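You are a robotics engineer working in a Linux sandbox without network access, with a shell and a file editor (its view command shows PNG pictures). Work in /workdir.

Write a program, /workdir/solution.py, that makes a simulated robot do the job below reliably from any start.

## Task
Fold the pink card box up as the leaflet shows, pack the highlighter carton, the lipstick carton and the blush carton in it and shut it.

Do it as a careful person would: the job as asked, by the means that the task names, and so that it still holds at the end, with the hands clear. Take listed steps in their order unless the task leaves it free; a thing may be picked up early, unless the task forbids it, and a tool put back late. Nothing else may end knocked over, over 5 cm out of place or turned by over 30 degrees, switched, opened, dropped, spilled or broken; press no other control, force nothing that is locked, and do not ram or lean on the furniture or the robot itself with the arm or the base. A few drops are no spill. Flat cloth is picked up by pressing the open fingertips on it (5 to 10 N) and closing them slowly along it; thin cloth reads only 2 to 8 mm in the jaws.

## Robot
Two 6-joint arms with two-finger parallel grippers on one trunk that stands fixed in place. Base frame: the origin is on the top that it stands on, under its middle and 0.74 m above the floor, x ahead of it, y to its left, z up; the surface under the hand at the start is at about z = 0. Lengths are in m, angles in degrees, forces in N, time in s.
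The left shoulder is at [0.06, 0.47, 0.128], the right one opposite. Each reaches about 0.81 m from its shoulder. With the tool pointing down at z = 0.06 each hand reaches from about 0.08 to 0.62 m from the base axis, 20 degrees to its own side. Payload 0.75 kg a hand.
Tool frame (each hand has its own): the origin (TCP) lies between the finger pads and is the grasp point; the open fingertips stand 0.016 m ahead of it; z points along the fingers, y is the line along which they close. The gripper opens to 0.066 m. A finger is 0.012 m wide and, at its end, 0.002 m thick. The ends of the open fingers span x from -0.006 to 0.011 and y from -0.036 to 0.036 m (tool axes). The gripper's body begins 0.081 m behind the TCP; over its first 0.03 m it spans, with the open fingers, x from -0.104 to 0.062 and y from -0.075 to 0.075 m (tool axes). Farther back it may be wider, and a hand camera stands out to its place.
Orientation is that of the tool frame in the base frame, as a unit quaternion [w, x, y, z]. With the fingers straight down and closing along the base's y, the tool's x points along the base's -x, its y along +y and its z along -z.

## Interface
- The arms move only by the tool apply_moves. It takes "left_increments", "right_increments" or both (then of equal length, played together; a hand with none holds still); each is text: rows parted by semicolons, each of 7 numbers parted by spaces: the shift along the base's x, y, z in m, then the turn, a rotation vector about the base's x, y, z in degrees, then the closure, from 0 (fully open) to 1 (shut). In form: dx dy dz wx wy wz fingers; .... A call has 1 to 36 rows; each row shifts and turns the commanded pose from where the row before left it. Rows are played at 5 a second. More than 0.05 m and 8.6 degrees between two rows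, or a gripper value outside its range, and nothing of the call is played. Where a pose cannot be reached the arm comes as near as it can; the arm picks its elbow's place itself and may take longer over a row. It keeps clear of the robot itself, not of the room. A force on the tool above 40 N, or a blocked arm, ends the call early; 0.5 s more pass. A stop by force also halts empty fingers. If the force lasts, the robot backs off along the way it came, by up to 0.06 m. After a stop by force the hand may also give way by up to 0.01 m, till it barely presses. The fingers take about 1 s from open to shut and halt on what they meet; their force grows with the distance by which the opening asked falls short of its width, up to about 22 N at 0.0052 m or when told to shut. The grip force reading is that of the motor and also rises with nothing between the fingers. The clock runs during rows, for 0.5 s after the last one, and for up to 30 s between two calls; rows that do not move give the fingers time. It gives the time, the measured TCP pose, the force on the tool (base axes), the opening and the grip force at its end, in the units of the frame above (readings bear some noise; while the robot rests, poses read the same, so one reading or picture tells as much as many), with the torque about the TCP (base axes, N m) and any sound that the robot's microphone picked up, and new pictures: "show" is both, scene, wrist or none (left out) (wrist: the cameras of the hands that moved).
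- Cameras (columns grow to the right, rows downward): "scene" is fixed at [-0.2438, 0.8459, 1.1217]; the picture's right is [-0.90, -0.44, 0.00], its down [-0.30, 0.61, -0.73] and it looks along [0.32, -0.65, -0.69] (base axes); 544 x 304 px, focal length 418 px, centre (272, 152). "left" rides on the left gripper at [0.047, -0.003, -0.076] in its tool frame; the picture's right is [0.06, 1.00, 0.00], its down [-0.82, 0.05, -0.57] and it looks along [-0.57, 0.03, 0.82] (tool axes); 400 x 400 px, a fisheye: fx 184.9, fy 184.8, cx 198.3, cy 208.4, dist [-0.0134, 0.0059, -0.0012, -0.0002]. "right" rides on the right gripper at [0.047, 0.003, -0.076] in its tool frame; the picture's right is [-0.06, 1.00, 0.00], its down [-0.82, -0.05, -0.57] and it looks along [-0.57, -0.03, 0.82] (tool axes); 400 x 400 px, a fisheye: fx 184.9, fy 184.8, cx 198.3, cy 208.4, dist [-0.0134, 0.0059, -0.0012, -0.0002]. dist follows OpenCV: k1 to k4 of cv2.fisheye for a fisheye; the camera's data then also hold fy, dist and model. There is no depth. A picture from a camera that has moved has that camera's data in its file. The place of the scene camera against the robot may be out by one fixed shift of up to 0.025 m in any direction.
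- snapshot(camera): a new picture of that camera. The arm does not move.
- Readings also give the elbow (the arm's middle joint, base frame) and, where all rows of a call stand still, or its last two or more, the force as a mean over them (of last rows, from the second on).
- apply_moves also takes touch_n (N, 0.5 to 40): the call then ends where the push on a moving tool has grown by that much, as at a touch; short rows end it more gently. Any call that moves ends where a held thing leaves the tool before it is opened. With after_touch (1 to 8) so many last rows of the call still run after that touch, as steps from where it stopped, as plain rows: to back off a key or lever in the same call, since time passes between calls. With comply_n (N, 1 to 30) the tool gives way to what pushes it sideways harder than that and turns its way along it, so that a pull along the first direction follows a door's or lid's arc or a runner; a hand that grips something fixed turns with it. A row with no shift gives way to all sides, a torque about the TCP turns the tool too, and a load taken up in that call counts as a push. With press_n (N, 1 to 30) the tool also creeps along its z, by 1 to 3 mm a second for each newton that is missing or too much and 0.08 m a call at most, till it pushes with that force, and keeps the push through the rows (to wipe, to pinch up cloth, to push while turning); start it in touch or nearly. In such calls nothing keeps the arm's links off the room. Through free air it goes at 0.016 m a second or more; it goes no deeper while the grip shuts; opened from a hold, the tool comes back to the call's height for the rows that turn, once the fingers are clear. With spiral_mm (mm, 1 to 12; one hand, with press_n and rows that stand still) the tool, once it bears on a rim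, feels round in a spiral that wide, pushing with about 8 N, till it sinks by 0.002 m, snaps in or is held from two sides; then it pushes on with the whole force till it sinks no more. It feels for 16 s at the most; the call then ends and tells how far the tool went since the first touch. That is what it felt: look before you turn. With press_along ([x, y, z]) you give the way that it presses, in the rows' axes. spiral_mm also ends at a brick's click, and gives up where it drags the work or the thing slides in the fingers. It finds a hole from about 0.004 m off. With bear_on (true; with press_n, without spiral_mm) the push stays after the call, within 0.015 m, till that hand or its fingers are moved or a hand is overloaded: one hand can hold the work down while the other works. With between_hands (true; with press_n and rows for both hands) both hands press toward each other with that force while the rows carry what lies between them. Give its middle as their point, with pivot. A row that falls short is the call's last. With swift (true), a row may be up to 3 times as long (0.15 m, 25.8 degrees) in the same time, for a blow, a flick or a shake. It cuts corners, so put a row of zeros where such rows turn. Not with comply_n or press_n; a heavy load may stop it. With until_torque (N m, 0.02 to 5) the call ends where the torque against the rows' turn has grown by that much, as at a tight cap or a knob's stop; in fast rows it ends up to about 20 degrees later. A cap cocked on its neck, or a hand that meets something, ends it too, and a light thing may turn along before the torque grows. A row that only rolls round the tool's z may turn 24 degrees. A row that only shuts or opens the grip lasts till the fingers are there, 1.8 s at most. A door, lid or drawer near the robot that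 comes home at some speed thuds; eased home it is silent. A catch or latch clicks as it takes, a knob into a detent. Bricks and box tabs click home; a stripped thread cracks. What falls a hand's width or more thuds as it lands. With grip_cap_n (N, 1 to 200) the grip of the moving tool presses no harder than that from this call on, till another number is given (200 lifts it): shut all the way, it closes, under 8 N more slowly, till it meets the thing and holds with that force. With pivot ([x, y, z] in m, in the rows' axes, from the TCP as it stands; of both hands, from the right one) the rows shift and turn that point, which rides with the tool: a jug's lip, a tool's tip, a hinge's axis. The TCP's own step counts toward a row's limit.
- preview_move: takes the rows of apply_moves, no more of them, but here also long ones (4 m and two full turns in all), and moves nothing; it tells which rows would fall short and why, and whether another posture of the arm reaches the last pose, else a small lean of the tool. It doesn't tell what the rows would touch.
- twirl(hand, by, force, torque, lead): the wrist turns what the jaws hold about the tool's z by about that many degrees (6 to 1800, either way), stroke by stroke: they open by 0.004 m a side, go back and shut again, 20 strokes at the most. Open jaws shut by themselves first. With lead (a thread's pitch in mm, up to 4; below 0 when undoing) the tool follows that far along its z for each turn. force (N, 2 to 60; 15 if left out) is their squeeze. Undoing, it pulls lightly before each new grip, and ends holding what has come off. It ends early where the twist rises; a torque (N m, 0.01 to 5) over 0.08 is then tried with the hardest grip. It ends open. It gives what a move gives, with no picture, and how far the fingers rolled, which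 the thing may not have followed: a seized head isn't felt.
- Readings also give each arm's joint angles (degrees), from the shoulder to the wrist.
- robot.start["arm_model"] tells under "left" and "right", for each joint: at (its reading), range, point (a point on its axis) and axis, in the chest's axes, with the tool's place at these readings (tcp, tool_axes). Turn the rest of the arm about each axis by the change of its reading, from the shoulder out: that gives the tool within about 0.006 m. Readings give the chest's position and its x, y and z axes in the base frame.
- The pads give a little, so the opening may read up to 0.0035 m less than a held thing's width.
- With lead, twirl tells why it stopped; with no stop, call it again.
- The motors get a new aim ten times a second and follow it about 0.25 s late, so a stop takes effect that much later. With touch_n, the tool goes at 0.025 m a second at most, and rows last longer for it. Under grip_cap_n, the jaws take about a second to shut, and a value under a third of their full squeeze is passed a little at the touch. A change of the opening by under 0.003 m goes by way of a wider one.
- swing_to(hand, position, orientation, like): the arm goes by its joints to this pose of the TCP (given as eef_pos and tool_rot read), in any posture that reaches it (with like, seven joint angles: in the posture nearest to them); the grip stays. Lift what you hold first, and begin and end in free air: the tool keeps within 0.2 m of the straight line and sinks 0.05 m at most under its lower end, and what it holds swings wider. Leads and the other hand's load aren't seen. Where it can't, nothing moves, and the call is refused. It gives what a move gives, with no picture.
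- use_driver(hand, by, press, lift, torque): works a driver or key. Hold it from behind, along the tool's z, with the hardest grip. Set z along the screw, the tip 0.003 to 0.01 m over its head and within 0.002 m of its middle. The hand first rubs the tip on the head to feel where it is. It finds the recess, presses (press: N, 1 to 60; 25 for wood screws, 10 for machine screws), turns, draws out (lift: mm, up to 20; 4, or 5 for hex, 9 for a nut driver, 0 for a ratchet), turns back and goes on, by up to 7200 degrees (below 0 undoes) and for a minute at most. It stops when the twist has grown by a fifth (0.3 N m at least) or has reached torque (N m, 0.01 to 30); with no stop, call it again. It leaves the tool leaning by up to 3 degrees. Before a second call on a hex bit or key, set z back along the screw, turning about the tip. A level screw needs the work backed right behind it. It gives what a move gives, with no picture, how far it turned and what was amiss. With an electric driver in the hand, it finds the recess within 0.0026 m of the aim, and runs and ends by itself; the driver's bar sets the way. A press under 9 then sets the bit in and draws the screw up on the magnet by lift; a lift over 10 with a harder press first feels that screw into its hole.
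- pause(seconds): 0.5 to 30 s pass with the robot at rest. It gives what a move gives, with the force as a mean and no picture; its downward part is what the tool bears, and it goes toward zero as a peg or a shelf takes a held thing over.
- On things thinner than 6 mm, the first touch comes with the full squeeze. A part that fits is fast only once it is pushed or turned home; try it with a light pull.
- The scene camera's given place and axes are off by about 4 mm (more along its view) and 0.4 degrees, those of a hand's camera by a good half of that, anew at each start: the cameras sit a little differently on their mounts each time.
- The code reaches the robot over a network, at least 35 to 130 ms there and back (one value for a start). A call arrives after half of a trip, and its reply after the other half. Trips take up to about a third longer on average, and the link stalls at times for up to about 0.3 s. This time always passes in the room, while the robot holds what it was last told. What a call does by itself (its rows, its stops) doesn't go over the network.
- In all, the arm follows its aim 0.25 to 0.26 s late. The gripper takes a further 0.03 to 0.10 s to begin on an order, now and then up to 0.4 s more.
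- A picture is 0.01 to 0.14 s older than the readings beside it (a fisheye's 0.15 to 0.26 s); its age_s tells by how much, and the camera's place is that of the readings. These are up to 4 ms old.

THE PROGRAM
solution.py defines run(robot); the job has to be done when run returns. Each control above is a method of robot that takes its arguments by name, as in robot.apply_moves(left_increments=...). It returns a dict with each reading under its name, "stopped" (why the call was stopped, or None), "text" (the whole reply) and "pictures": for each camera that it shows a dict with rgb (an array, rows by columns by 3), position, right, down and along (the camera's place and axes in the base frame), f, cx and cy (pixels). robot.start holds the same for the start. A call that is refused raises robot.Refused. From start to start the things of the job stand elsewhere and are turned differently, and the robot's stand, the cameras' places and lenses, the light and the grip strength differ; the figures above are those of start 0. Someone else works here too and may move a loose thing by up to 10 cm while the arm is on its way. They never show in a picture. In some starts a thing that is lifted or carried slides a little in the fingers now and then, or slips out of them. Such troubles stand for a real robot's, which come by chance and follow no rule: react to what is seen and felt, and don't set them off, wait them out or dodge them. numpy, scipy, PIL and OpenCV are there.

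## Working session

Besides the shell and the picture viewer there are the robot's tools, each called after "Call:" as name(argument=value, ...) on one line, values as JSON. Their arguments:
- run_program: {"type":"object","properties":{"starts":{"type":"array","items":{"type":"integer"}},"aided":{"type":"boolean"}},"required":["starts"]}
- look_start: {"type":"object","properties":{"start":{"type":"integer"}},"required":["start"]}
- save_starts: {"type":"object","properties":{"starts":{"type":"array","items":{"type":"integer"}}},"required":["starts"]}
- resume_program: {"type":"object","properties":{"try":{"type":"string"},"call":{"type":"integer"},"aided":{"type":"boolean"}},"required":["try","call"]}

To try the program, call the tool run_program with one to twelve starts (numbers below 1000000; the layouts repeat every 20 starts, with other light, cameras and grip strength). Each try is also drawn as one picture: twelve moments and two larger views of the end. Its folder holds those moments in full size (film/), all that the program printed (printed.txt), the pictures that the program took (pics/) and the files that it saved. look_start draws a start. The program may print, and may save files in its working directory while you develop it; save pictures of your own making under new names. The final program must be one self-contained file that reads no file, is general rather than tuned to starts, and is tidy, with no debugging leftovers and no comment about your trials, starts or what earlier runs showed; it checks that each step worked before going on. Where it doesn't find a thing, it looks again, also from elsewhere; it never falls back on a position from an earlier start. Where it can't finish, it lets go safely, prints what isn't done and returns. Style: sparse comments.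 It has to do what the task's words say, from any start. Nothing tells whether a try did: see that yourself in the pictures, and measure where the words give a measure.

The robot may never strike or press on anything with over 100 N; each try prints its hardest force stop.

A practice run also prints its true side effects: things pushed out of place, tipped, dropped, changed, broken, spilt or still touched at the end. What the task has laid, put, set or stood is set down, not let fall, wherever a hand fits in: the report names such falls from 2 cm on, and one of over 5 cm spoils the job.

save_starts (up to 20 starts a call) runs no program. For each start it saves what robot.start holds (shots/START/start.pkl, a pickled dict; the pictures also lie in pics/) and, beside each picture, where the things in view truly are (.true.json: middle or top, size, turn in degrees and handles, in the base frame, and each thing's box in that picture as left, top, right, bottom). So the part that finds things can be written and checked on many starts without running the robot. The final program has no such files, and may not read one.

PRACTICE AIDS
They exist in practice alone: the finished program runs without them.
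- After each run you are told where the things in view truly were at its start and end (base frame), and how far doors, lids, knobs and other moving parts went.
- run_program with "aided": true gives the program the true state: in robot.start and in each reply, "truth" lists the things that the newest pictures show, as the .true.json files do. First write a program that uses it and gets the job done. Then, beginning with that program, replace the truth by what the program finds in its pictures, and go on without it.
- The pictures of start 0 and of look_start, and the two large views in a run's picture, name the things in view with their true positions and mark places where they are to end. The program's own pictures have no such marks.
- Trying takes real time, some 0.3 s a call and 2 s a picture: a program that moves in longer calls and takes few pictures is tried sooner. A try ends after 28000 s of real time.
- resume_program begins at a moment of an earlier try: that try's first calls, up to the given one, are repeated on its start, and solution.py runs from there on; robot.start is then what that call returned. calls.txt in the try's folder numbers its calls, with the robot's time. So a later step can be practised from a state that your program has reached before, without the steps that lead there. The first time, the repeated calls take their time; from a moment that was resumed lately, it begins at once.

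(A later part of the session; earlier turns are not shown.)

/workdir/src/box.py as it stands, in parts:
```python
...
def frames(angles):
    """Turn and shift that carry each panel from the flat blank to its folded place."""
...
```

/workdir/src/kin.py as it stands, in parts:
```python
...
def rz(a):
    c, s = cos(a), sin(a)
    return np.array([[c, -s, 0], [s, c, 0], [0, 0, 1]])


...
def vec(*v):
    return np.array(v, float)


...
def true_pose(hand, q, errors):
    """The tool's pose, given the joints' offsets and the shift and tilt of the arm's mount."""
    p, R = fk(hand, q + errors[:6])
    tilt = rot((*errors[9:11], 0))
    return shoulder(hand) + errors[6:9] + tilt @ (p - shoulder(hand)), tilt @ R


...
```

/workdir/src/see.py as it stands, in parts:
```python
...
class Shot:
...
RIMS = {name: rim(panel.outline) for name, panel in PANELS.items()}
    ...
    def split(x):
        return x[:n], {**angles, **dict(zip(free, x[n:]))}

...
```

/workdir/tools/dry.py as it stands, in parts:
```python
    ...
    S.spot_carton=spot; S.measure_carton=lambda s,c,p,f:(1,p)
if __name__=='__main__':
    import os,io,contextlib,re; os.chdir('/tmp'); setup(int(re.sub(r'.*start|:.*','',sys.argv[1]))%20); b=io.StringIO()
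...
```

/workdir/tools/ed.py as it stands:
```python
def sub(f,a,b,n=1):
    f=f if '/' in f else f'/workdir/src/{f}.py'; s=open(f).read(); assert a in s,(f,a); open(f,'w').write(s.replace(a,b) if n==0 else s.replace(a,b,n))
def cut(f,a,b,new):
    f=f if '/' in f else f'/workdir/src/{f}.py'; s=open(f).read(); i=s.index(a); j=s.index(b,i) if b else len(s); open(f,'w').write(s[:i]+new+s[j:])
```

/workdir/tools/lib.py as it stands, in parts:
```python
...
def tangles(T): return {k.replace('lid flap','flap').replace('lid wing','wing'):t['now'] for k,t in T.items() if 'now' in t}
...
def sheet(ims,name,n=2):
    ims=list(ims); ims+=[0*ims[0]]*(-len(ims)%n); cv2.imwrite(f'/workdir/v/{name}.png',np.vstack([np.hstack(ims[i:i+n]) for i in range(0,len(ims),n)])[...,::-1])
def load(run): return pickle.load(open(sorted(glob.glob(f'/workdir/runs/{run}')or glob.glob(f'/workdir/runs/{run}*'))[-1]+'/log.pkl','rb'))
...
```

```bash
cd /workdir
W=170 ./ps 036_start108 036_start115
```

```text
## runs/036_start108
== 0 finding the flat box t=8
calibrate [152.1 -92.2 -13. ] err [-2.9 -0.2 0. ]
== 1 raising the right side t=91
bare_share 0.0021
bare_share 0.0048
box [160.1 -0.8 -1.4] err [ 1. -0.6 0.5] 0.96
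bare_share 0.0000
bare_share 0.0031
box [162.6 10.9 0.1] err [0.5 0. 0.1] 0.96
bare_share 0.0217
box [163.2 10.2 0.4] err [ 0. -0.6 0.4] 0.97
== 2 raising the left side t=187
bare_share 0.0117
box [163.7 11.6 0. ] err [ 0.6 0.8 -0. ] 0.98
== 3 turning in the back ears t=236
bare_share 0.0004
box [257.8 48.2 103.6] err [ 0.7 -0.6 -0.4] 1.00
bare_share 0.0016
box [258.5 49.2 103.7] err [ 1.4 -0.6 -0.3] 0.99
== 4 turning in the front ears t=330
bare_share 0.0000
box [265. 48.8 72.3] err [ 0.9 -0. 0.3] 1.00
bare_share 0.0003
box [265.8 47. 72.1] err [ 0.7 -0.9 0.1] 0.99 rfe=91(86) lfe=91(86)
== 5 rolling over and locking the front wall t=422
bare_share 0.0000
#166 lock_front |r[-59 -23 8] e[3.6 -0.8 2.1] F[11 -1 0] o6.9 ['heard: click, click'] pink(271 50 1 73/0) iw=96 wt=85
box [267.2 48. 72.6] err [ 0.1 -0.8 -0.5] 1.00 wt=72(84)
== 6 folding the lid's flap t=501
bare_share 0.0000
box [286.3 -66.1 94.9] err [ 1.2 -0.9 -0.1] 1.00 wt=72(84)
bare_share 0.0371
box [288.3 -66.7 95.2] err [ 1.2 -0.5 0.2] 0.99 wt=72(84)
== 7 folding the left wing t=566
bare_share 0.0000
box [175. 12.7 -0.4] err [ 0.9 -0.1 -0.4] 0.99 wt=72(84)
bare_share 0.0000
box [176.8 14. -0.7] err [0.7 0.2 0.3] 0.99 wt=72(84)
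== 8 folding the right wing t=650
bare_share 0.0000
box [178.8 13.3 -0.3] err [ 0.7 -0.5 -0.3] 0.98 wt=72(84) lw=92(88)
== -> False
== 8 folding the right wing t=697
bare_share 0.0000
box [180.5 11.1 0.8] err [ 0.4 0.3 -0.3] 0.98 wt=72(84) lw=92(87)
== 9 raising the back wall t=748
bare_share 0.0000
box [240.9 20.5 79.7] err [ 0.8 -0.3 -0.3] 0.99 wt=72(84) lw=92(87)
bare_share 0.0250
box [241.1 20.9 80. ] err [ 1. 0.1 -0.1] 0.97 wt=72(84)
== 10 packing the lipstick carton t=828
spot_carton 0.52 [ 145.6 -328.3 85. ]
spot_carton 0.62 [ 143.6 -328.3 90. ]
measure_carton 0.34 [ 141.1 -329.3 90. ]
box [240.4 20.1 80. ] err [ 0.3 -1.7 -0. ] 0.99 wt=72(84)
measure_carton 0.00 [246.7 18.1 80. ]
== -> False
== 10 packing the lipstick carton t=865
spot_carton 0.24 [ 85.7 -308. 105. ]
spot_carton 0.22 [ 46. -302.9 175. ]
spot_carton 0.26 [ 270.7 -303.1 65. ]
spot_carton 0.26 [ 267.2 -308.4 75. ]
measure_carton 0.00 [ 260.6 -328.8 60. ]
spot_carton 0.26 [ 256.2 -328.2 55. ]
measure_carton 0.00 [ 241.9 -341.5 40. ]
spot_carton 0.25 [ 273.2 -372.6 130. ]
measure_carton 0.00 [ 220.4 -379.8 121. ]
spot_carton 0.10 [ 234.7 -241.4 170. ]
spot_carton 0.26 [ 237. -378. 125.]
spot_carton 0.27 [ 242.5 -346.2 20. ]
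measure_carton 0.00 [ 223.5 -355.2 24. ]
spot_carton 0.28 [ 270.2 -373.5 130. ]
measure_carton 0.00 [ 217.8 -380.5 121. ]
spot_carton 0.29 [ 236.6 -379.5 125. ]
measure_carton 0.00 [ 188.6 -401.7 137. ]
spot_carton 0.60 [248.5 14.5 80. ]
spot_carton 0.63 [248.8 18.5 85. ]
measure_carton 0.35 [246.7 17.8 81. ]
box [240.7 20.9 80. ] err [ 0.6 -1. -0. ] 0.99 wt=72(84)
measure_carton 0.00 [244.1 20.4 80. ]
== -> False
== 10 packing the lipstick carton t=948
spot_carton 0.23 [ 55.2 -303.9 165. ]
spot_carton 0.23 [ 46. -302.9 175. ]
spot_carton 0.25 [ 270.7 -303.1 65. ]
spot_carton 0.27 [ 256. -329.9 50. ]
measure_carton 0.00 [ 253.8 -328.6 46. ]
spot_carton 0.24 [ 263.8 -304.6 90. ]
measure_carton 0.00 [ 265.1 -324.5 95. ]
spot_carton 0.13 [ -67.3 -117.4 20. ]
spot_carton 0.28 [ 235.4 -379.2 125. ]
spot_carton 0.27 [ 242.7 -346.7 20. ]
measure_carton 0.00 [ 224.1 -355.2 26. ]
spot_carton 0.27 [ 269.2 -374.8 130. ]
measure_carton 0.00 [ 216.9 -380.4 119. ]
spot_carton 0.31 [ 238.5 -379.9 125. ]
measure_carton 0.00 [ 189.7 -401.4 137. ]
spot_carton 0.62 [244.9 17.1 80. ]
spot_carton 0.64 [247.6 20.7 80. ]
measure_carton 0.36 [244.4 20.2 81. ]
box [240.8 21.3 80.1] err [ 0.6 -0.5 0.1] 0.99 wt=72(84)
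measure_carton 0.00 [243.7 20.4 80.1]
== -> False
== 10 packing the lipstick carton t=1026
spot_carton 0.24 [ 55.2 -303.9 165. ]
spot_carton 0.22 [ 46. -302.9 175. ]
spot_carton 0.25 [ 270.7 -303.1 65. ]
spot_carton 0.26 [ 259. -326.7 55. ]
measure_carton 0.00 [ 243. -340.8 52. ]
spot_carton 0.27 [ 272.8 -373.2 130. ]
measure_carton 0.00 [ 219.8 -379.5 120. ]
spot_carton 0.30 [ 245.4 -378.9 130. ]
measure_carton 0.00 [ 275. -375.2 138. ]
spot_carton 0.11 [ 234.7 -241.4 170. ]
spot_carton 0.26 [ 86.7 -315.8 105. ]
spot_carton 0.21 [ 62.7 -300.3 135. ]
measure_carton 0.00 [ 40.5 -347.6 133. ]
spot_carton 0.59 [244.6 15.2 80. ]
spot_carton 0.64 [245.2 19.1 80. ]
measure_carton 0.36 [243.8 19.4 81. ]
box [240.8 21.7 80.1] err [ 0.6 -1.1 0. ] 0.98 wt=72(84)
measure_carton 0.00 [245. 22.6 80.1]
== -> False
NOT DONE
t=1095 real 1374
## runs/036_start115
== 0 finding the flat box t=9
calibrate [144.3 -44.7 11.7] err [-0.7 1.3 0.7]
== 1 raising the right side t=90
bare_share 0.0034
bare_share 0.0009
box [162.2 2.4 2.9] err [-1. 0. 0.2] 0.94
bare_share 0.0000
bare_share 0.0000
box [163.7 7.2 1.8] err [-0.6 0.9 0.2] 0.96
bare_share 0.0070
box [164.8 6.3 2.2] err [-0.4 1. -0.4] 0.97 rfe=-31(-40)
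== 2 raising the left side t=180
bare_share 0.0092
box [166.3 7.8 1.8] err [-0.9 0.5 0.2] 0.97 rfe=-31(-40)
== 3 turning in the back ears t=229
bare_share 0.0002
box [256.8 48.5 103.4] err [-1.4 1.2 -0.2] 1.00 rfe=-31(-40)
bare_share 0.0033
box [257.8 49.9 103.6] err [-0.5 1.6 -0.1] 0.98 rfe=-31(-40)
== 4 turning in the front ears t=321
bare_share 0.0000
box [265.4 50. 72.1] err [-0.9 1.6 0.4] 0.99 rfe=-31(-40)
bare_share 0.0000
box [266.4 48.7 72.2] err [-0.9 1.3 -0.5] 0.99 rfe=91(86) lfe=91(86)
== 5 rolling over and locking the front wall t=411
bare_share 0.0000
#155 roll_front |r[-36 -22 24] e[1.4 0. 0.4] F[-2 1 0] o34.2 ['stopped in row 4 (right hand): the held thing left the tool; the commanded pose is now the measured one'] i
#164 lock_front |r[-62.5 -21.8 5.9] e[0. 0.2 -0.1] F[11 -1 0] o6.8 ['heard: click, click'] pink(267 47 1 72/0) iw=95 wt=86
box [264.8 47. 72.1] err [-0.5 1.6 0.4] 0.99
== 6 folding the lid's flap t=490
bare_share 0.0000
box [285.7 -65.8 94.6] err [ 0.4 1.9 -0. ] 1.00
bare_share 0.0274
box [287.3 -66.5 94.8] err [0.1 2.1 0.1] 1.00
== 7 folding the left wing t=556
bare_share 0.0000
box [173.7 12.1 -0.4] err [-0.6 0.8 -0.1] 0.99
bare_share 0.0000
box [175.7 13.7 -1. ] err [-0.6 1.3 0.3] 0.99
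== 8 folding the right wing t=636
bare_share 0.0000
box [178.5 11.2 -0.1] err [-0.7 0.8 0.2] 0.99 lw=92(88)
== 9 raising the back wall t=684
bare_share 0.0000
box [240.6 18.6 79.8] err [-0.7 1.3 0.2] 0.99 lw=92(88)
bare_share 0.0415
box [241.1 20.1 80. ] err [-0.1 1.8 -0.7] 0.95
== 10 packing the lipstick carton t=763
spot_carton 0.59 [ 256. -290. 90.]
spot_carton 0.67 [ 262. -290. 90.]
measure_carton 0.42 [ 260. -289.5 90. ]
box [242.4 19.5 80.2] err [-0.9 0.1 -0.4] 0.98
measure_carton 0.32 [243.7 18.9 79.2]
== 11 packing the highlighter carton t=799
spot_carton 0.75 [ 170.4 -295.6 10. ]
spot_carton 0.75 [ 170.4 -295.6 10. ]
measure_carton 0.71 [ 171.3 -295. 10. ]
box [242.4 19.3 80.2] err [-0.9 0. -0.5] 0.98
measure_carton 0.74 [194.4 29.3 80.2]
== 12 packing the blush carton t=834
spot_carton 0.46 [ 342.3 -283.3 85. ]
spot_carton 0.57 [ 346.3 -283.6 85. ]
measure_carton 0.40 [ 347.2 -284.2 85. ]
box [242.5 19.7 80.2] err [-0.7 0.3 -0.4] 0.98
measure_carton 0.26 [283.8 14.6 81.2]
== 13 shutting the lid t=868
bare_share 0.0859
#353 shut |l[-48 47 75] e[2.2 -1.2 0.4] F[-6 -3 2] ['stopped in row 2 (left hand): the held thing left the tool; the commanded pose is now the measured one'] blus(293 53 
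box [112.3 171.7 0.8] err [-99. -96.6 179.2] 0.14 f=45(32) lw=92(88) rw=92(88) bw=77(57) l=101(50)
box [ 84.9 169.5 89.5] err [-126.4 -98.9 267.8] 0.19 f=45(32) lw=92(88) rw=92(88) bw=1(57) l=1(50)
box [180.7 244.5 91.6] err [-30.5 -23.9 269.9] 0.96 f=45(32) lw=92(88) rw=92(88) bw=103(57) l=5(50)
== -> False
== 13 shutting the lid t=965
bare_share 0.2637
While shutting the lid: the left hand has no hold of the card
== 13 shutting the lid t=982
box [210.8 264.4 1.2] err [ -0.5 -3.9 179.5] 0.43 f=45(85) lw=92(88) rw=92(88) bw=103(5) l=5(41)
box [182.9 244.5 90.9] err [-28.4 -23.8 269.3] 0.84 f=45(85) lw=92(88) rw=92(88) bw=103(5) l=5(41)
bare_share 0.2625
While shutting the lid: the left hand has no hold of the card
== 13 shutting the lid t=1013
box [180.7 295.8 91.8] err [-30.5 27.5 270.1] 0.51 lw=92(88) rw=92(88) bw=103(5) l=5(40)
box [180.2 244.5 90.9] err [-31. -23.9 269.3] 0.90 lw=92(88) rw=92(88) bw=103(5) l=5(40)
bare_share 0.2692
While shutting the lid: the left hand has no hold of the card
NOT DONE
t=1042 real 1442
```

```bash
cd /workdir; cat > pa <<'E'
#!/usr/bin/env python3
# anomalies only
import sys,re,glob,os
W=int(os.environ.get('W',190))
for r in sys.argv[1:]:
  for d in sorted(glob.glob(f'runs/{r}')or glob.glob(f'runs/{r}*')):
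    print('##',d); step=''; shown=None; bs=[]; cart=[]
    for l in open(d+'/printed.txt'):
        l=' '.join(l.split()); bad=False
        if not l or l.startswith(('=====','[','find_blank','spot_carton')): continue
        if re.match(r'== \d',l): step=l; continue
        if l.startswith('bare_share'): bs.append((float(l.split()[1]),step.split()[1]))
        elif l.startswith('measure_carton'): cart.append(l.split()[1])
        elif l.startswith('find_box'):
            a,b=l.split(' share '); e=[abs(float(v)) for v in a.split('err')[1].strip(' []').split()]
            w=[m[0] for m in re.finditer(r'(\w+)=(-?\d+)\((-?\d+)\)',b) if abs(int(m[2])-int(m[3]))>9 and m[1] not in('wt','iw')]
            bad=max(e)>3 or float(b[:4])<.9 or w; l=a+' '+b[:4]+' '+(' '.join(w) if 'nan' not in b else b[5:].replace('(nan)',''))
        elif l.startswith('#'): bad=("['" in l or '["' in l) and "['heard: click, click']" not in l
        else: bad=l!='== -> True' and not l.startswith('calibrate')
        if bad:
            if shown!=step and not l.startswith(('ALL','t=')): print(step); shown=step
            print('  ',l.replace('the commanded pose is now the measured one','')[:W])
    print('   bare',*['%.2f@%s'%b for b in sorted(bs)[::-1][:4]],'| cartons',*cart[:14])
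E
chmod +x pa; ./pa 036_start101 036_start106 036_start109 036_start113
```

```text
## runs/036_start101
== 8 folding the right wing t=634
   == -> False
== 12 packing the blush carton t=878
   #339 pick |r[-355 74 48] e[1.2 0.5 2.6] F[1 -2 2] ["right hand out of reach, approached as far as the arm can: row 3 (row 3: the arm would meet the robot's body; "]
   While packing the blush carton: a hand fell short
== 12 packing the blush carton t=896
   #350 pick |r[-356 74 52] e[-0.2 -0.5 7.5] F[1 -1 2] ["right hand out of reach, approached as far as the arm can: row 3 (row 3: the arm would meet the robot's body; "]
   While packing the blush carton: a hand fell short
== 12 packing the blush carton t=921
   #361 pick |r[-357 74 51] e[-0.8 -0.3 6.5] F[0 -1 2] ["right hand out of reach, approached as far as the arm can: row 3 (row 3: the arm would meet the robot's body; "]
   While packing the blush carton: a hand fell short
== 12 packing the blush carton t=945
   #372 pick |r[-356 74 49] e[0.3 0.1 4.1] F[1 0 2] ["right hand out of reach, approached as far as the arm can: row 3 (row 3: the arm would meet the robot's body; "]
   While packing the blush carton: a hand fell short
   NOT DONE
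   t=970 real 1282
   bare 0.04@9 0.03@6 0.03@1 0.03@1 | cartons 0.37 0.27 0.70 0.76 0.40 0.00 0.40 0.00 0.40 0.00 0.39
## runs/036_start106
== 2 raising the left side t=164
   find_box [166.7 8.8 0.8] err [0.9 0. 0.6] 0.97 ls=16(0) lbe=-10(0) lfe=65(0)
   == -> False
== 5 rolling over and locking the front wall t=438
   #162 roll_front |r[-37 -21 25] e[0.1 0.7 1.9] F[-2 1 -1] ['stopped in row 4 (right hand): the held thing left the tool; '] iw=44
== 13 shutting the lid t=902
   find_box [245.7 29.1 80.4] err [3. 5.3 0.2] 0.87 f=48(86) bw=108(88)
   ALL DONE
   t=969 real 1375
   bare 0.09@13 0.04@6 0.03@9 0.02@2 | cartons 0.43 0.31 0.78 0.74 0.40 0.27
## runs/036_start109
== 13 shutting the lid t=884
   find_box [241.8 21.3 80.2] err [ 0.1 -2.1 -0.1] 1.00 f=48(86) l=108(94)
   ALL DONE
   t=945 real 1303
   bare 0.09@13 0.04@6 0.04@9 0.02@2 | cartons 0.34 0.29 0.74 0.69 0.39 0.25
## runs/036_start113
== 5 rolling over and locking the front wall t=419
   #158 roll_front |r[-35 -23 25] e[1.8 -0.6 1.7] F[-2 0 0] ['stopped in row 4 (right hand): the held thing left the tool; '] iw=45
== 6 folding the lid's flap t=494
   #190 pry |l[283.9 34. 1.7] e[1.2 -1. 1.1] F[0 0 0] ['stopped in row 9 (right hand): the force on the tool passed its limit at 43 N (the readings are from after the'] pink(288 -70 1 95/0)
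   While folding the lid's flap: stopped in row 9 (right hand): the force on the tool passed its limit at 43 N (the readings are from after the stop); 
== 13 shutting the lid t=937
   find_box [240.6 22.5 80.8] err [ 1. -0.2 0.1] 1.00 f=45(87) l=108(93)
   ALL DONE
   t=997 real 1381
   bare 0.08@13 0.03@6 0.03@6 0.02@9 | cartons 0.37 0.34 0.71 0.77 0.41 0.27
```

```bash
cd /workdir; ./pr 036_start115 230 | sed -n '/== 13/,/== -> False/p' | head -50
```

```text
== 13 shutting the lid t=868
#339 shut |r[-64 -57 79] e[1. -0.1 -1.7] F[1 -1 3]  
  bare_share 0.0859
#340 shut |r[-62 -57 57] e[2.5 -0.3 0.7] F[2 -2 20]  
#341 raise_lid |l[246 48 79] e[0.2 0.4 0.1] F[-1 -1 3]  
#342 raise_lid |l[155 48 136] e[0.3 -0. 0.3] F[5 2 -1]  l=3 lbe=88 bw=57
#343 raise_lid |l[70 48 157] e[2.2 0.4 2. ] F[6 4 -2]  l=7 rbe=89
#344 shut |l[26 48 144] e[2. -0.1 -2.4] F[-6 -3 1]  l=24
#345 shut |l[2 48 131] e[1. -0. -1.4] F[-4 -3 2]  f=23 l=40
#346 shut |l[-6 48 142] e[-4.1 0.1 12. ] F[-9 -5 8]  f=10 l=54
#347 shut |l[-46 48 157] e[-4.9 0.2 11.4] F[1 0 5]  f=25
#348 shut |l[-51 48 149] e[-5.3 0. 15.5] F[0 1 12]  f=30
#349 shut |l[-48 46 129] e[-1.2 -1.6 8.3] F[4 2 6] o58.5  f=36 rw=90
#350 shut |l[-51 47 121] e[-3.1 -1.4 15.4] F[0 1 14] o57.4  f=42
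#351 shut |l[-53 46 115] e[-4.4 -1.8 22.6] F[-1 0 19] o56.6  f=46 l=56
#352 shut |l[-56 47 110] e[-8.4 -1.2 24.8] F[-7 -1 18] o57.4  lips(244 19 13 -12/0) high(196 29 11 -11/0) pink(244 19 1 79/0) f=43 lw=89 l=58
#353 shut |l[-48 47 75] e[2.2 -1.2 0.4] F[-6 -3 2] ['stopped in row 2 (left hand): the held thing left the tool; the commanded pose is now the measured one'] blus(293 53 12 -10/0) lips(251 58 14 -11/0) high(202 68 12 -11/0) pink(2
#354 shut |l[-47 47 76] e[2.5 -1.3 0.6] F[7 4 0] |r[-71 -55 40] e[-6.2 2.1 -15.9] F[5 -3 -2]  
#355 shut |l[-48 46 63] e[3.9 -2. 0.2] F[-1 1 3]  blus(294 56 12 -10/0) lips(252 61 14 -11/0) high(204 71 12 -11/0) pink(252 60 1 80/0) f=5 l=84
#356 shut |l[-1 46 69] e[2.1 -1.6 -3. ] F[-8 -4 0]  f=24
#357 shut |l[-4 47 62] e[2.2 -0.7 -5.8] F[-9 -4 0]  l=86
#358 shut |l[-4 48 59] e[3.2 -0.5 -4. ] F[-4 -1 8]  f=7 l=88
#359 shut |l[-4 47 59] e[3.3 -0.5 -0.4] F[-2 0 13]  f=5
#360 shut |l[-4 47 59] e[3.1 -0.5 2.1] F[0 0 16]  
#361 park |l[260 28 157] e[0.2 0.7 -2.8] F[-3 -3 1]  blus(213 309 12 90/0) lips(214 266 14 89/0) high(214 216 12 90/0) pink(212 267 1 -179/0) f=32 l=52
#362 anchor  l=50
#363 park |l[262 30 158] e[2.1 2.9 -2.1] F[0 1 -3] |r[-294 -69 161] e[-1.6 -0.5 1.3] F[4 -4 0]  
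#364 anchor  
#365 shoot |r[-35 -45 177] e[-4.5 3.4 2.4] F[-8 3 -3]  
  find_box [112.3 171.7   0.8] err [-99.  -96.6 179.2] share 0.14 rs=88(90) rbe=88(89) rfe=91(90) ls=88(90) lbe=88(88) lfe=91(90) fw=89(90) wt=84(86) iw=96(94) f=45(32) lw=92(88) rw=92(88) bw=77(57) l=101(50)
#366 park |r[-289 -70 163] e[3.1 -2.2 3.5] F[4 -4 1]  
#367 shoot |r[-29 -53 236] e[0.4 2.4 1.9] F[-9 3 -5]  
  find_box [ 84.9 169.5  89.5] err [-126.4  -98.9  267.8] share 0.19 rs=88(90) rbe=88(89) rfe=91(90) ls=88(90) lbe=88(88) lfe=91(90) fw=89(90) wt=84(86) iw=96(94) f=45(32) lw=92(88) rw=92(88) bw=1(57) l=1(50)
#368 park |r[-292 -68 161] e[0.1 -0.4 1.4] F[3 -2 2]  
#369 shoot |l[53 -41 236] e[0.4 0.1 -0.4] F[5 4 -4]  
  find_box [180.7 244.5  91.6] err [-30.5 -23.9 269.9] share 0.96 rs=88(90) rbe=88(89) rfe=91(90) ls=88(90) lbe=88(88) lfe=91(90) fw=89(90) wt=84(86) iw=96(94) f=45(32) lw=92(88) rw=92(88) bw=103(57) l=5(50)
#370 park |l[260 27 157] e[0.6 0.4 -3.1] F[-3 -4 2]  
== -> False
== 13 shutting the lid t=965
#371 grip |l[-1 91 82] e[-0.7 0.4 -0.4] F[0 0 3]  l=39 lbe=86 bw=20 rbe=86
  bare_share 0.2637
#372 grip |l[0 92 31] e[-0.5 1.2 -0.7] F[-1 1 3]  l=42 bw=-0 f=85
While shutting the lid: the left hand has no hold of the card
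#373 let_go |r[-528 -64 161] e[-1.3 1.3 0.6] F[0 0 -1]  
#374 park |r[-528 -64 161] e[-1.3 1.3 0.7] F[0 1 -2]  
#375 let_go |l[0 92 31] e[-0.3 1.2 -1.1] F[-1 1 3]  
#376 park |l[33 -82 160] e[-0.5 -1.9 0.3] F[3 3 -1]  bw=5
== 13 shutting the lid t=982
#377 shoot |l[83 -42 177] e[2.5 2.2 1.1] F[-3 -3 1]  
  find_box [210.8 264.4   1.2] err [ -0.5  -3.9 179.5] share 0.43 rs=88(90) rbe=88(86) rfe=91(90) ls=88(90) lbe=88(86) lfe=91(90) fw=89(90) wt=84(86) iw=96(94) f=45(85) lw=92(88) rw=92(88) bw=103(5) l=5(41)
```

```bash
cd /workdir; for s in 106 109 113; do ./pr 036_start$s 130 | sed -n '/== 13/,/ park /p' | grep -v bare; done; cat tools/shutgeo.py tools/side.py | head -80
```

```text
== 13 shutting the lid t=902
#346 shut |r[-65 -56 78] e[-0.5 0.8 -2.9] F[0 0 2]  
#347 shut |r[-65 -57 56] e[0.5 0.4 -0.4] F[-2 2 19]  
#348 raise_lid |l[245 49 78] e[-1.1 1.1 -0.5] F[-1 1 2]  
#349 raise_lid |l[155 48 136] e[-0.1 0.1 -0.3] F[4 2 -1]  l=3 lbe=88 bw=57
#350 raise_lid |l[67 48 156] e[-0.4 -0. 1. ] F[6 3 -2]  blus(290 18 12 -9/0) lips(243 24 14 -9/0) high(194 33 12 -9/0) l=7 rbe=89
#351 shut |l[24 48 145] e[0.4 -0.2 -2.1] F[-5 -4 2]  l=25
#352 shut |l[1 48 130] e[0.3 -0. -2.7] F[-6 -3 0]  l=41
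#353 shut |l[-2 48 129] e[-0.6 -0. -1.2] F[-5 -3 2]  l=43
#354 shut |l[-41 46 147] e[-0.3 -1.8 1.4] F[5 3 -1]  f=51 l=41
#355 shut |l[-46 46 134] e[-0.3 -1.7 0.7] F[3 2 0]  f=67 l=44
#356 shut |l[-47 46 122] e[-0.4 -1.8 2.2] F[6 1 0]  f=76 l=50
#357 shut |l[-48 47 108] e[-0.1 -1.5 2. ] F[6 2 0]  blus(290 18 12 -10/0) high(194 33 12 -10/0) f=79 l=61
#358 shut |l[-49 46 96] e[-0.7 -1.5 3.2] F[6 3 0]  lips(243 24 14 -10/0) f=89 l=64
#359 shut |l[-48 46 89] e[-0.6 -2.4 4. ] F[6 3 0]  f=96
#360 shut |l[-50 46 80] e[-0.1 -1.9 5.2] F[-3 -1 6]  l=69
#361 shut |l[-53 46 68] e[-1.5 -1.8 5.2] F[-4 -1 5]  pink(242 26 1 81/0) l=77 rw=91
#362 shut |l[-4 48 71] e[-0.4 -0.2 -1. ] F[-6 -3 1]  l=82
#363 shut |l[-5 48 64] e[0.9 -0.2 -3.7] F[-8 -4 1]  f=92 l=86
#364 shut |l[-6 48 62] e[0.5 -0.2 -1.5] F[2 1 3]  l=89
#365 shut |l[-7 48 58] e[0.5 0.1 -1.4] F[-1 0 4]  f=88 l=91
#366 shut |l[-7 48 55] e[0.7 -0. -1.6] F[0 0 4]  f=87 l=93
#367 park |l[257 28 160] e[-0.8 1. -0.5] F[-2 -3 1]  bw=88
== 13 shutting the lid t=884
#338 shut |r[-65 -58 77] e[-0.2 -0.6 -3.8] F[0 0 2]  
#339 shut |r[-65 -56 55] e[-0. 1.3 -0.8] F[0 -1 16]  high(196 30 12 -9/0) pink(239 22 1 81/0)
#340 raise_lid |l[247 49 76] e[-0. 1.3 -1.4] F[0 0 2]  high(196 30 12 -10/0) pink(239 22 1 80/0)
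#341 raise_lid |l[154 46 137] e[-0.8 -1.7 1.1] F[4 3 -2]  high(196 30 12 -9/0) pink(239 22 1 81/0) l=10 bw=52
#342 raise_lid |l[69 45 156] e[1.5 -3.1 1.2] F[5 3 -2]  l=14 lbe=89
#343 shut |l[24 45 144] e[0.2 -2.6 -2.9] F[-5 -3 1]  l=25 rbe=90
#344 shut |l[2 45 130] e[1.1 -2.8 -2.3] F[-5 -3 1]  blus(284 16 12 -100/1) lips(241 20 14 -11/1) high(196 30 12 -9/1) pink(239 22 
#345 shut |l[-1 45 129] e[1. -2.5 -1.6] F[-5 -3 2]  blus(284 16 12 -100/0) lips(241 20 14 -11/0) high(196 30 12 -9/0) pink(239 22 
#346 shut |l[-41 44 147] e[-0. -4.1 1.1] F[5 3 -1]  f=51
#347 shut |l[-45 44 134] e[-0. -4.1 1.1] F[6 3 0]  f=66 l=44
#348 shut |l[-46 44 122] e[0.6 -4.3 1.6] F[6 3 0]  f=75 l=51
#349 shut |l[-47 44 106] e[0.9 -4. 0.6] F[6 2 -1]  f=81 l=61
#350 shut |l[-48 44 95] e[0.3 -4. 2.4] F[5 4 0]  f=91 l=64
#351 shut |l[-48 44 89] e[0. -4. 3.2] F[5 3 0]  f=96 l=66
#352 shut |l[-48 44 76] e[1.7 -4.1 1.3] F[-3 -1 3]  f=101 l=71
#353 shut |l[-51 44 66] e[0.8 -4. 3.8] F[-4 -1 5]  l=77 rw=90
#354 shut |l[-1 45 69] e[1.9 -2.6 -2.5] F[-6 -3 2]  f=95 l=81
#355 shut |l[-3 45 62] e[2.6 -2.6 -5.8] F[-7 -3 0]  f=93 l=86
#356 shut |l[-4 45 58] e[3.3 -2.7 -4.9] F[0 0 2]  f=90 l=90
#357 shut |l[-5 45 58] e[2.7 -3.1 -1.6] F[0 0 2]  
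#358 shut |l[-4 45 54] e[2.9 -3. -2.3] F[1 0 3]  f=86 l=94
#359 park |l[258 27 160] e[1.1 0.2 0.4] F[-2 -4 1]  bw=88
== 13 shutting the lid t=937
#361 shut |r[-66 -56 79] e[-0.8 1.1 -2.3] F[0 0 3]  
#362 shut |r[-66 -57 54] e[-1. 0.3 -1.8] F[-3 1 15]  
#363 raise_lid |l[248 49 76] e[-0. 0.8 0.7] F[0 -1 2]  
#364 raise_lid |l[154 50 137] e[-0.6 1.6 1.6] F[4 2 -1]  l=3 lbe=88 bw=57
#365 raise_lid |l[68 48 156] e[0.8 0.4 0.9] F[6 3 -2]  l=7
#366 shut |l[24 48 147] e[0.7 0.1 0.4] F[-5 -5 1]  l=24 rbe=90
#367 shut |l[1 48 132] e[0.3 0.1 -0.6] F[-6 -4 0]  l=40
#368 shut |l[-2 48 130] e[0. 0.2 0. ] F[-6 -3 2]  l=42
#369 shut |l[-41 48 148] e[-0.6 -0.4 2.1] F[6 2 0]  f=51 l=40
#370 shut |l[-46 48 136] e[-0.2 -0.3 2.2] F[6 3 -1]  f=66 l=43
#371 shut |l[-48 48 124] e[-1.4 -0.3 3.3] F[5 3 -1]  f=72 l=50
#372 shut |l[-49 47 109] e[-0.9 -0.6 3. ] F[6 3 0]  f=77 l=61
#373 shut |l[-49 48 97] e[-0.6 -0.2 4.3] F[6 3 0]  f=88 l=64
#374 shut |l[-48 46 90] e[-0.7 -1.6 4.5] F[6 4 0]  f=95
#375 shut |l[-50 47 80] e[0. -1.5 4.5] F[-2 0 6]  f=98 l=69
#376 shut |l[-53 47 69] e[-1.3 -1.4 6.4] F[-6 -1 6]  high(194 28 12 -10/0) f=96 l=76 rw=90
#377 shut |l[-2 48 71] e[1.5 -0.5 -0.5] F[-7 -3 1]  l=81
#378 shut |l[-4 48 65] e[2.2 -0.3 -2.8] F[-8 -5 1]  f=93 l=85
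#379 shut |l[-5 48 61] e[1.6 0.3 -1.7] F[3 2 2]  f=91 l=89
#380 shut |l[-6 48 58] e[1.6 0.4 -1.3] F[-2 -1 4]  f=88 l=91
#381 shut |l[-6 48 55] e[1.6 -0. -1.1] F[1 1 4]  l=93
#382 park |l[258 24 160] e[-0.2 0.9 0.3] F[-2 -4 0]  pink(242 20 1 81/0) f=87 bw=88
import sys; sys.path.insert(0,'tools')
from dry import *
from solution import *
def pcl(A,names,box):
    F=frames(A); o=[]
    for n in names:
        O=np.array(PANELS[n].outline); c=O.mean(0); E=np.vstack([np.linspace(a,b,12) for a,b in zip(O,np.roll(O,-1,0))]); P=np.vstack([c+(E-c)*k for k in(1,.8,.6,.3)])
        o.append(np.c_[P,np.full(len(P),1.25)]@F[n][0].T+F[n][1])
    return np.vstack(o)@rz(box[2]).T+vec(box[0],box[1],0)
def hand(h,box,at,R,gap,f=0):
    R=rz(box[2])@R; q=ik(h,rz(box[2])@at+vec(box[0],box[1],0)-R@fingertip(gap,f),R)
    if not in_reach(q) or q[4]<20 or abs(q[5])>165: return None
    return cloud(h,q,gap)
for box in ((175,8,0),(180,8,15),(200,10,40),(240,20,88)):
    A={'flap':94,'left wing':92,'right wing':92,'back wall':90}
    res=[]
    for wy,wc in ((-45,90),(-45,270),(45,90),(45,270)):
      for wh in HANDS:
        W=[];L=[]
        for al in (90,75,60,45,35):
            R=aim(180,5,wc); w=hand(wh,box,vec(65.5-82*cos(al),wy,54+82*sin(al)),R,66,np.sign(R[0,1])); W.append(w); L.append(pcl(dict(A,lid=90-al),('lid','flap','left wing','right wing'),box))
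        if any(w is None for w in W): continue
        TW=cKDTree(np.vstack(W)); TL=cKDTree(np.vstack(L))
        for hy in (-np.sign(wy)*50,-np.sign(wy)*70):
            for to in range(90,271,30):
                for lean in (20,30):
                    for cam in range(0,360,45):
                        H=hand(OTHER[wh],box,vec(-62.5,hy,56),aim(to,lean,cam),0)
                        if H is None: continue
                        H=H[::3]; d=(TW.query(H)[0].min(),TL.query(H)[0].min(),np.hypot(H[:,0],H[:,1]).min()-22); res.append((min(d[0],d[1]*2,d[2]),np.round(d).tolist(),wh,wy,wc,int(hy),to,lean,cam))
    print(box)
    for r in sorted(res,reverse=True)[:4]+[r for r in sorted(res,reverse=True) if r[-2]==20][:3]: print('  ',r[1:])
import sys; sys.path.insert(0,'/workdir/tools')
from flatfit import *
OFF={'left':[0.12,0.02,-0.09,-0.08,-0.09,-3.9],'right':[-0.72,0.11,-0.06,1.5,0.61,2.23]}; m=np.array([-0.6,2.55,0.28,0.2,-0.08,-0.03])
ims=[]
for r in pickle.load(open('runs/005_start2/log.pkl','rb')):
    if r['tag']!='grip': continue
    c=dict(r['pictures']['left']); p,R=pose(r,'left'); p2,R2=fk('left',ik('left',p,R)+OFF['left']); W=R2@rot(m[3:])@R.T
    c['position']=p2+R2@(R.T@(c['position']-p)+m[:3]/1000)
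    for k in('right','down','along'): c[k]=W@c[k]
    p,R=fk('right',ik('right',*pose(r,'right'))+OFF['right']); a=R[:,0] if abs(R[0,0])>0.7 else R[:,1]; k=3000
    print((R.T@(c['position']-p)*1000).round())
    im=((warp(c,p-a*0.125-R[:,2]*0.2,a/k,R[:,2]/k,690,690)[:,:,::-1]/255)**0.5*255).astype(np.uint8)
    for x in range(-120,101,10):
        for z in range(-200,30,10): cv2.circle(im,((x+125)*3,(z+200)*3),2 if x%50==0 and z%50==0 else 1 if x%50==0 or z%50==0 else 0,(0,255,0),-1)
    ims.append(im)
cv2.imwrite('v/a.png',np.vstack([np.hstack([ims[0],ims[5]]),np.hstack([ims[1],ims[2]])]))
```

```bash
cd /workdir; cat > tools/sideview.py <<'E'
from lib import *
K=1.6
def P(p): return np.int32(16*np.c_[(np.atleast_2d(p)[:,0]+150)*K,(265-np.atleast_2d(p)[:,2])*K])
def side(angles,hands,text=''):
    im=np.full((int(275*K),int(250*K),3),255,np.uint8)
    for n,(R,p) in frames(angles).items():
        if n.startswith('right'): continue
        cv2.polylines(im,[P(RIMS[n]@R.T+p)],True,(220,0,120) if n in('lid','flap','back wall') else (240,170,200),2 if n in('lid','flap') else 1,cv2.LINE_AA,4)
    for p,R,gap in hands:
        for s in(1,-1):
            pts=np.array([(x,s*(gap/2+y),z) for z,xs,ys in((15.5,(0,8),(0,1.5)),(-49,(-24,28),(4.5,24.5)),(-77,(-18,18),(4.5,30))) for x in xs for y in ys])
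            cv2.polylines(im,[cv2.convexHull(P(pts@R.T+p))],True,(0,0,0),1,cv2.LINE_AA,4)
        cv2.polylines(im,[cv2.convexHull(P(np.array([(x,y,z) for x in(-20,20) for y in(-75,75) for z in(-77,-101)])@R.T+p))],True,(120,120,120),1,cv2.LINE_AA,4)
    cv2.putText(im,text,(3,im.shape[0]-3),0,.45,(0,0,200),1,cv2.LINE_AA); return im
def logged(e,hs=('left',)):
    b=e['state']['box']; H=[]
    for h in hs:
        a=e['state']['arms'][h]; p,R=true_pose(h,a['q'],a['errors']); H.append((rz(-b[2])@(p-vec(*b[:2],0)),rz(-b[2])@R,a['opening']))
    A=tangles(e['T']); return side(A,H,'#%d bw%.0f l%.0f f%.0f'%(e['n'],A['back wall'],A['lid'],A['flap']))
if __name__=='__main__':
    ims=[]
    for a in sys.argv[1:]:
        run,ns=a.split(':'); L=load(run); ims+=[logged([e for e in L if e['n']==int(n)][-1]) for n in ns.split(',')]
    sheet(ims,'a',4)
E
./py tools/sideview.py 036_start115:343,344,345,346 036_start106:352,353,354,355,356,357,359,361
```

```text
(no output)
```

View /workdir/v/a.png

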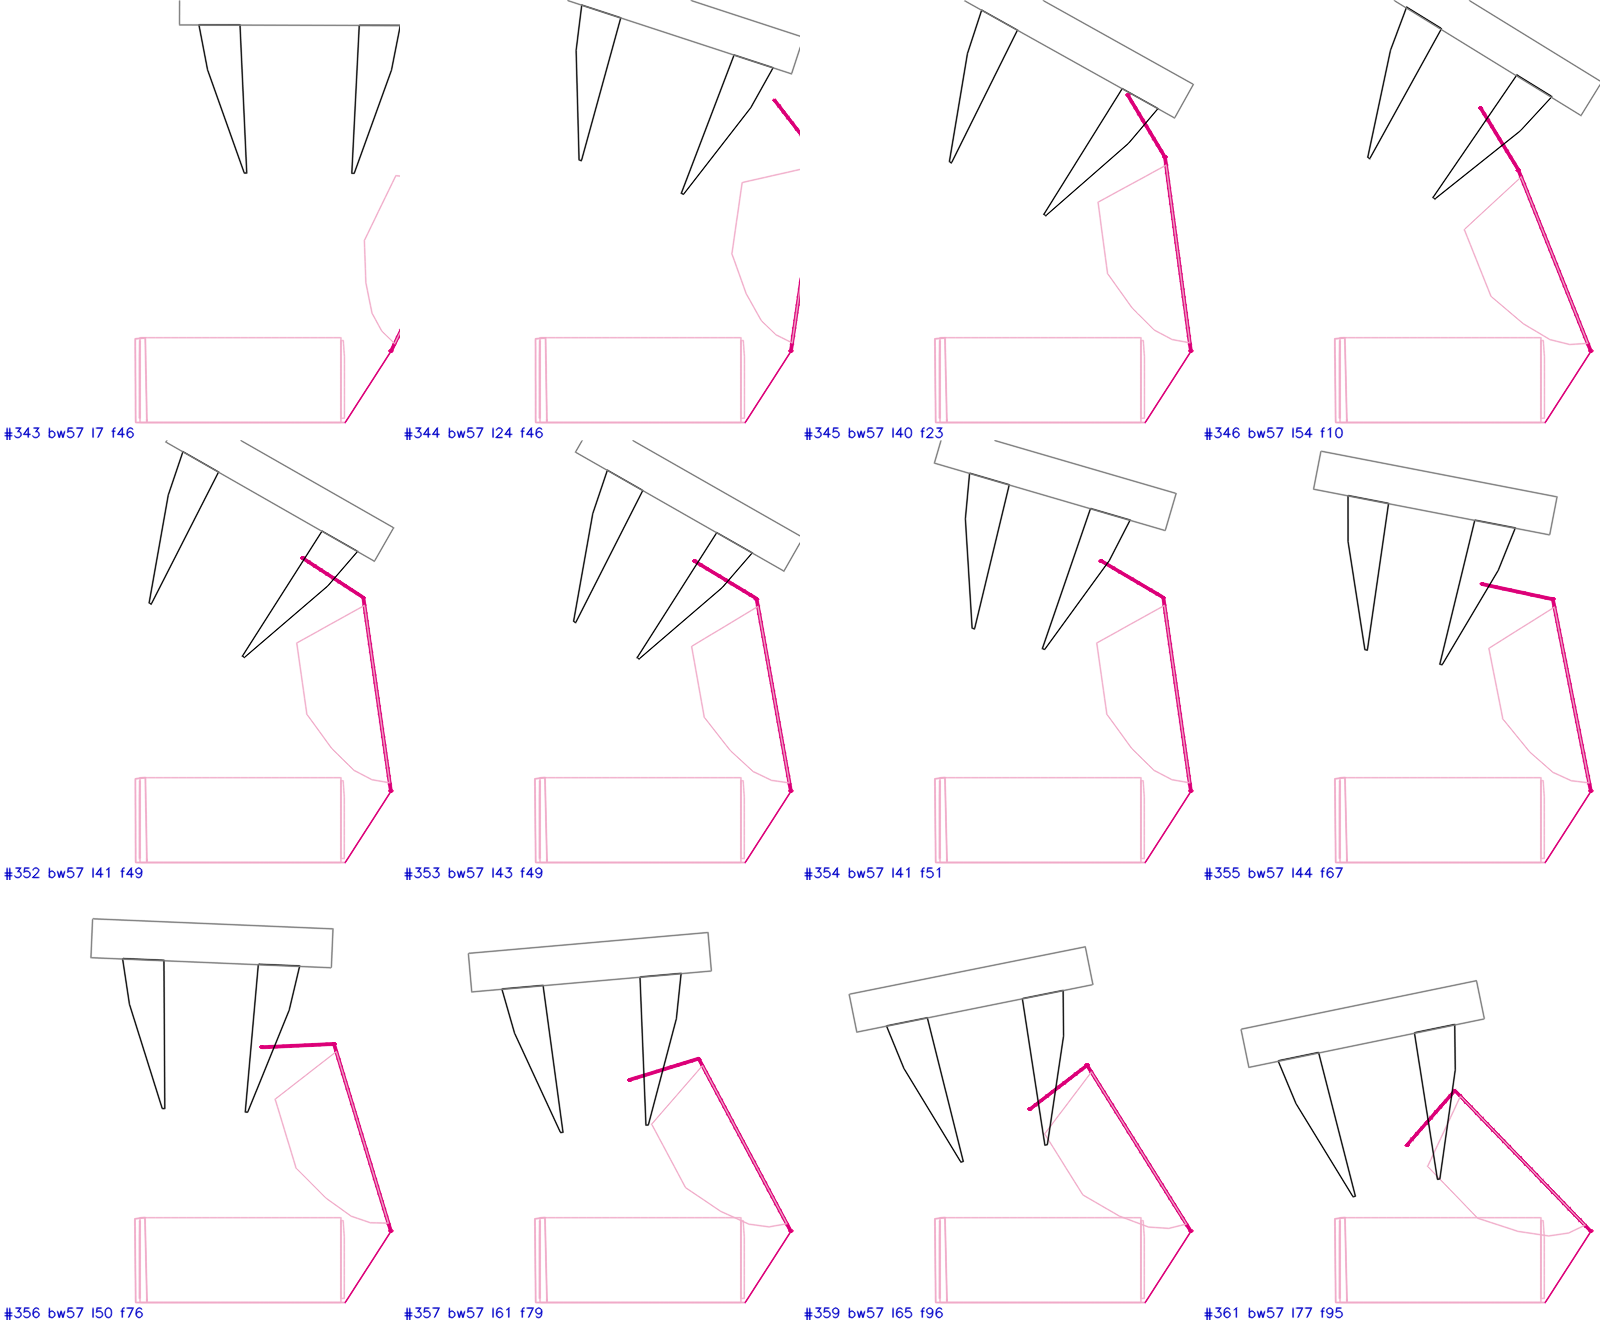

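```bash
cd /workdir; ./py - <<'E'
from ed import *
sub('/workdir/tools/sideview.py',"A=tangles(e['T']); return","A=tangles(e['T']); A['back wall']=A['back wall'] if any('back wall' in t['name'] for t in e.get('truth',[])) else 88; return")
E
./py tools/sideview.py 036_start115:343,344,345,346 036_start106:352,353,354,355,356,357,359,361
```

```text
(no output)
```

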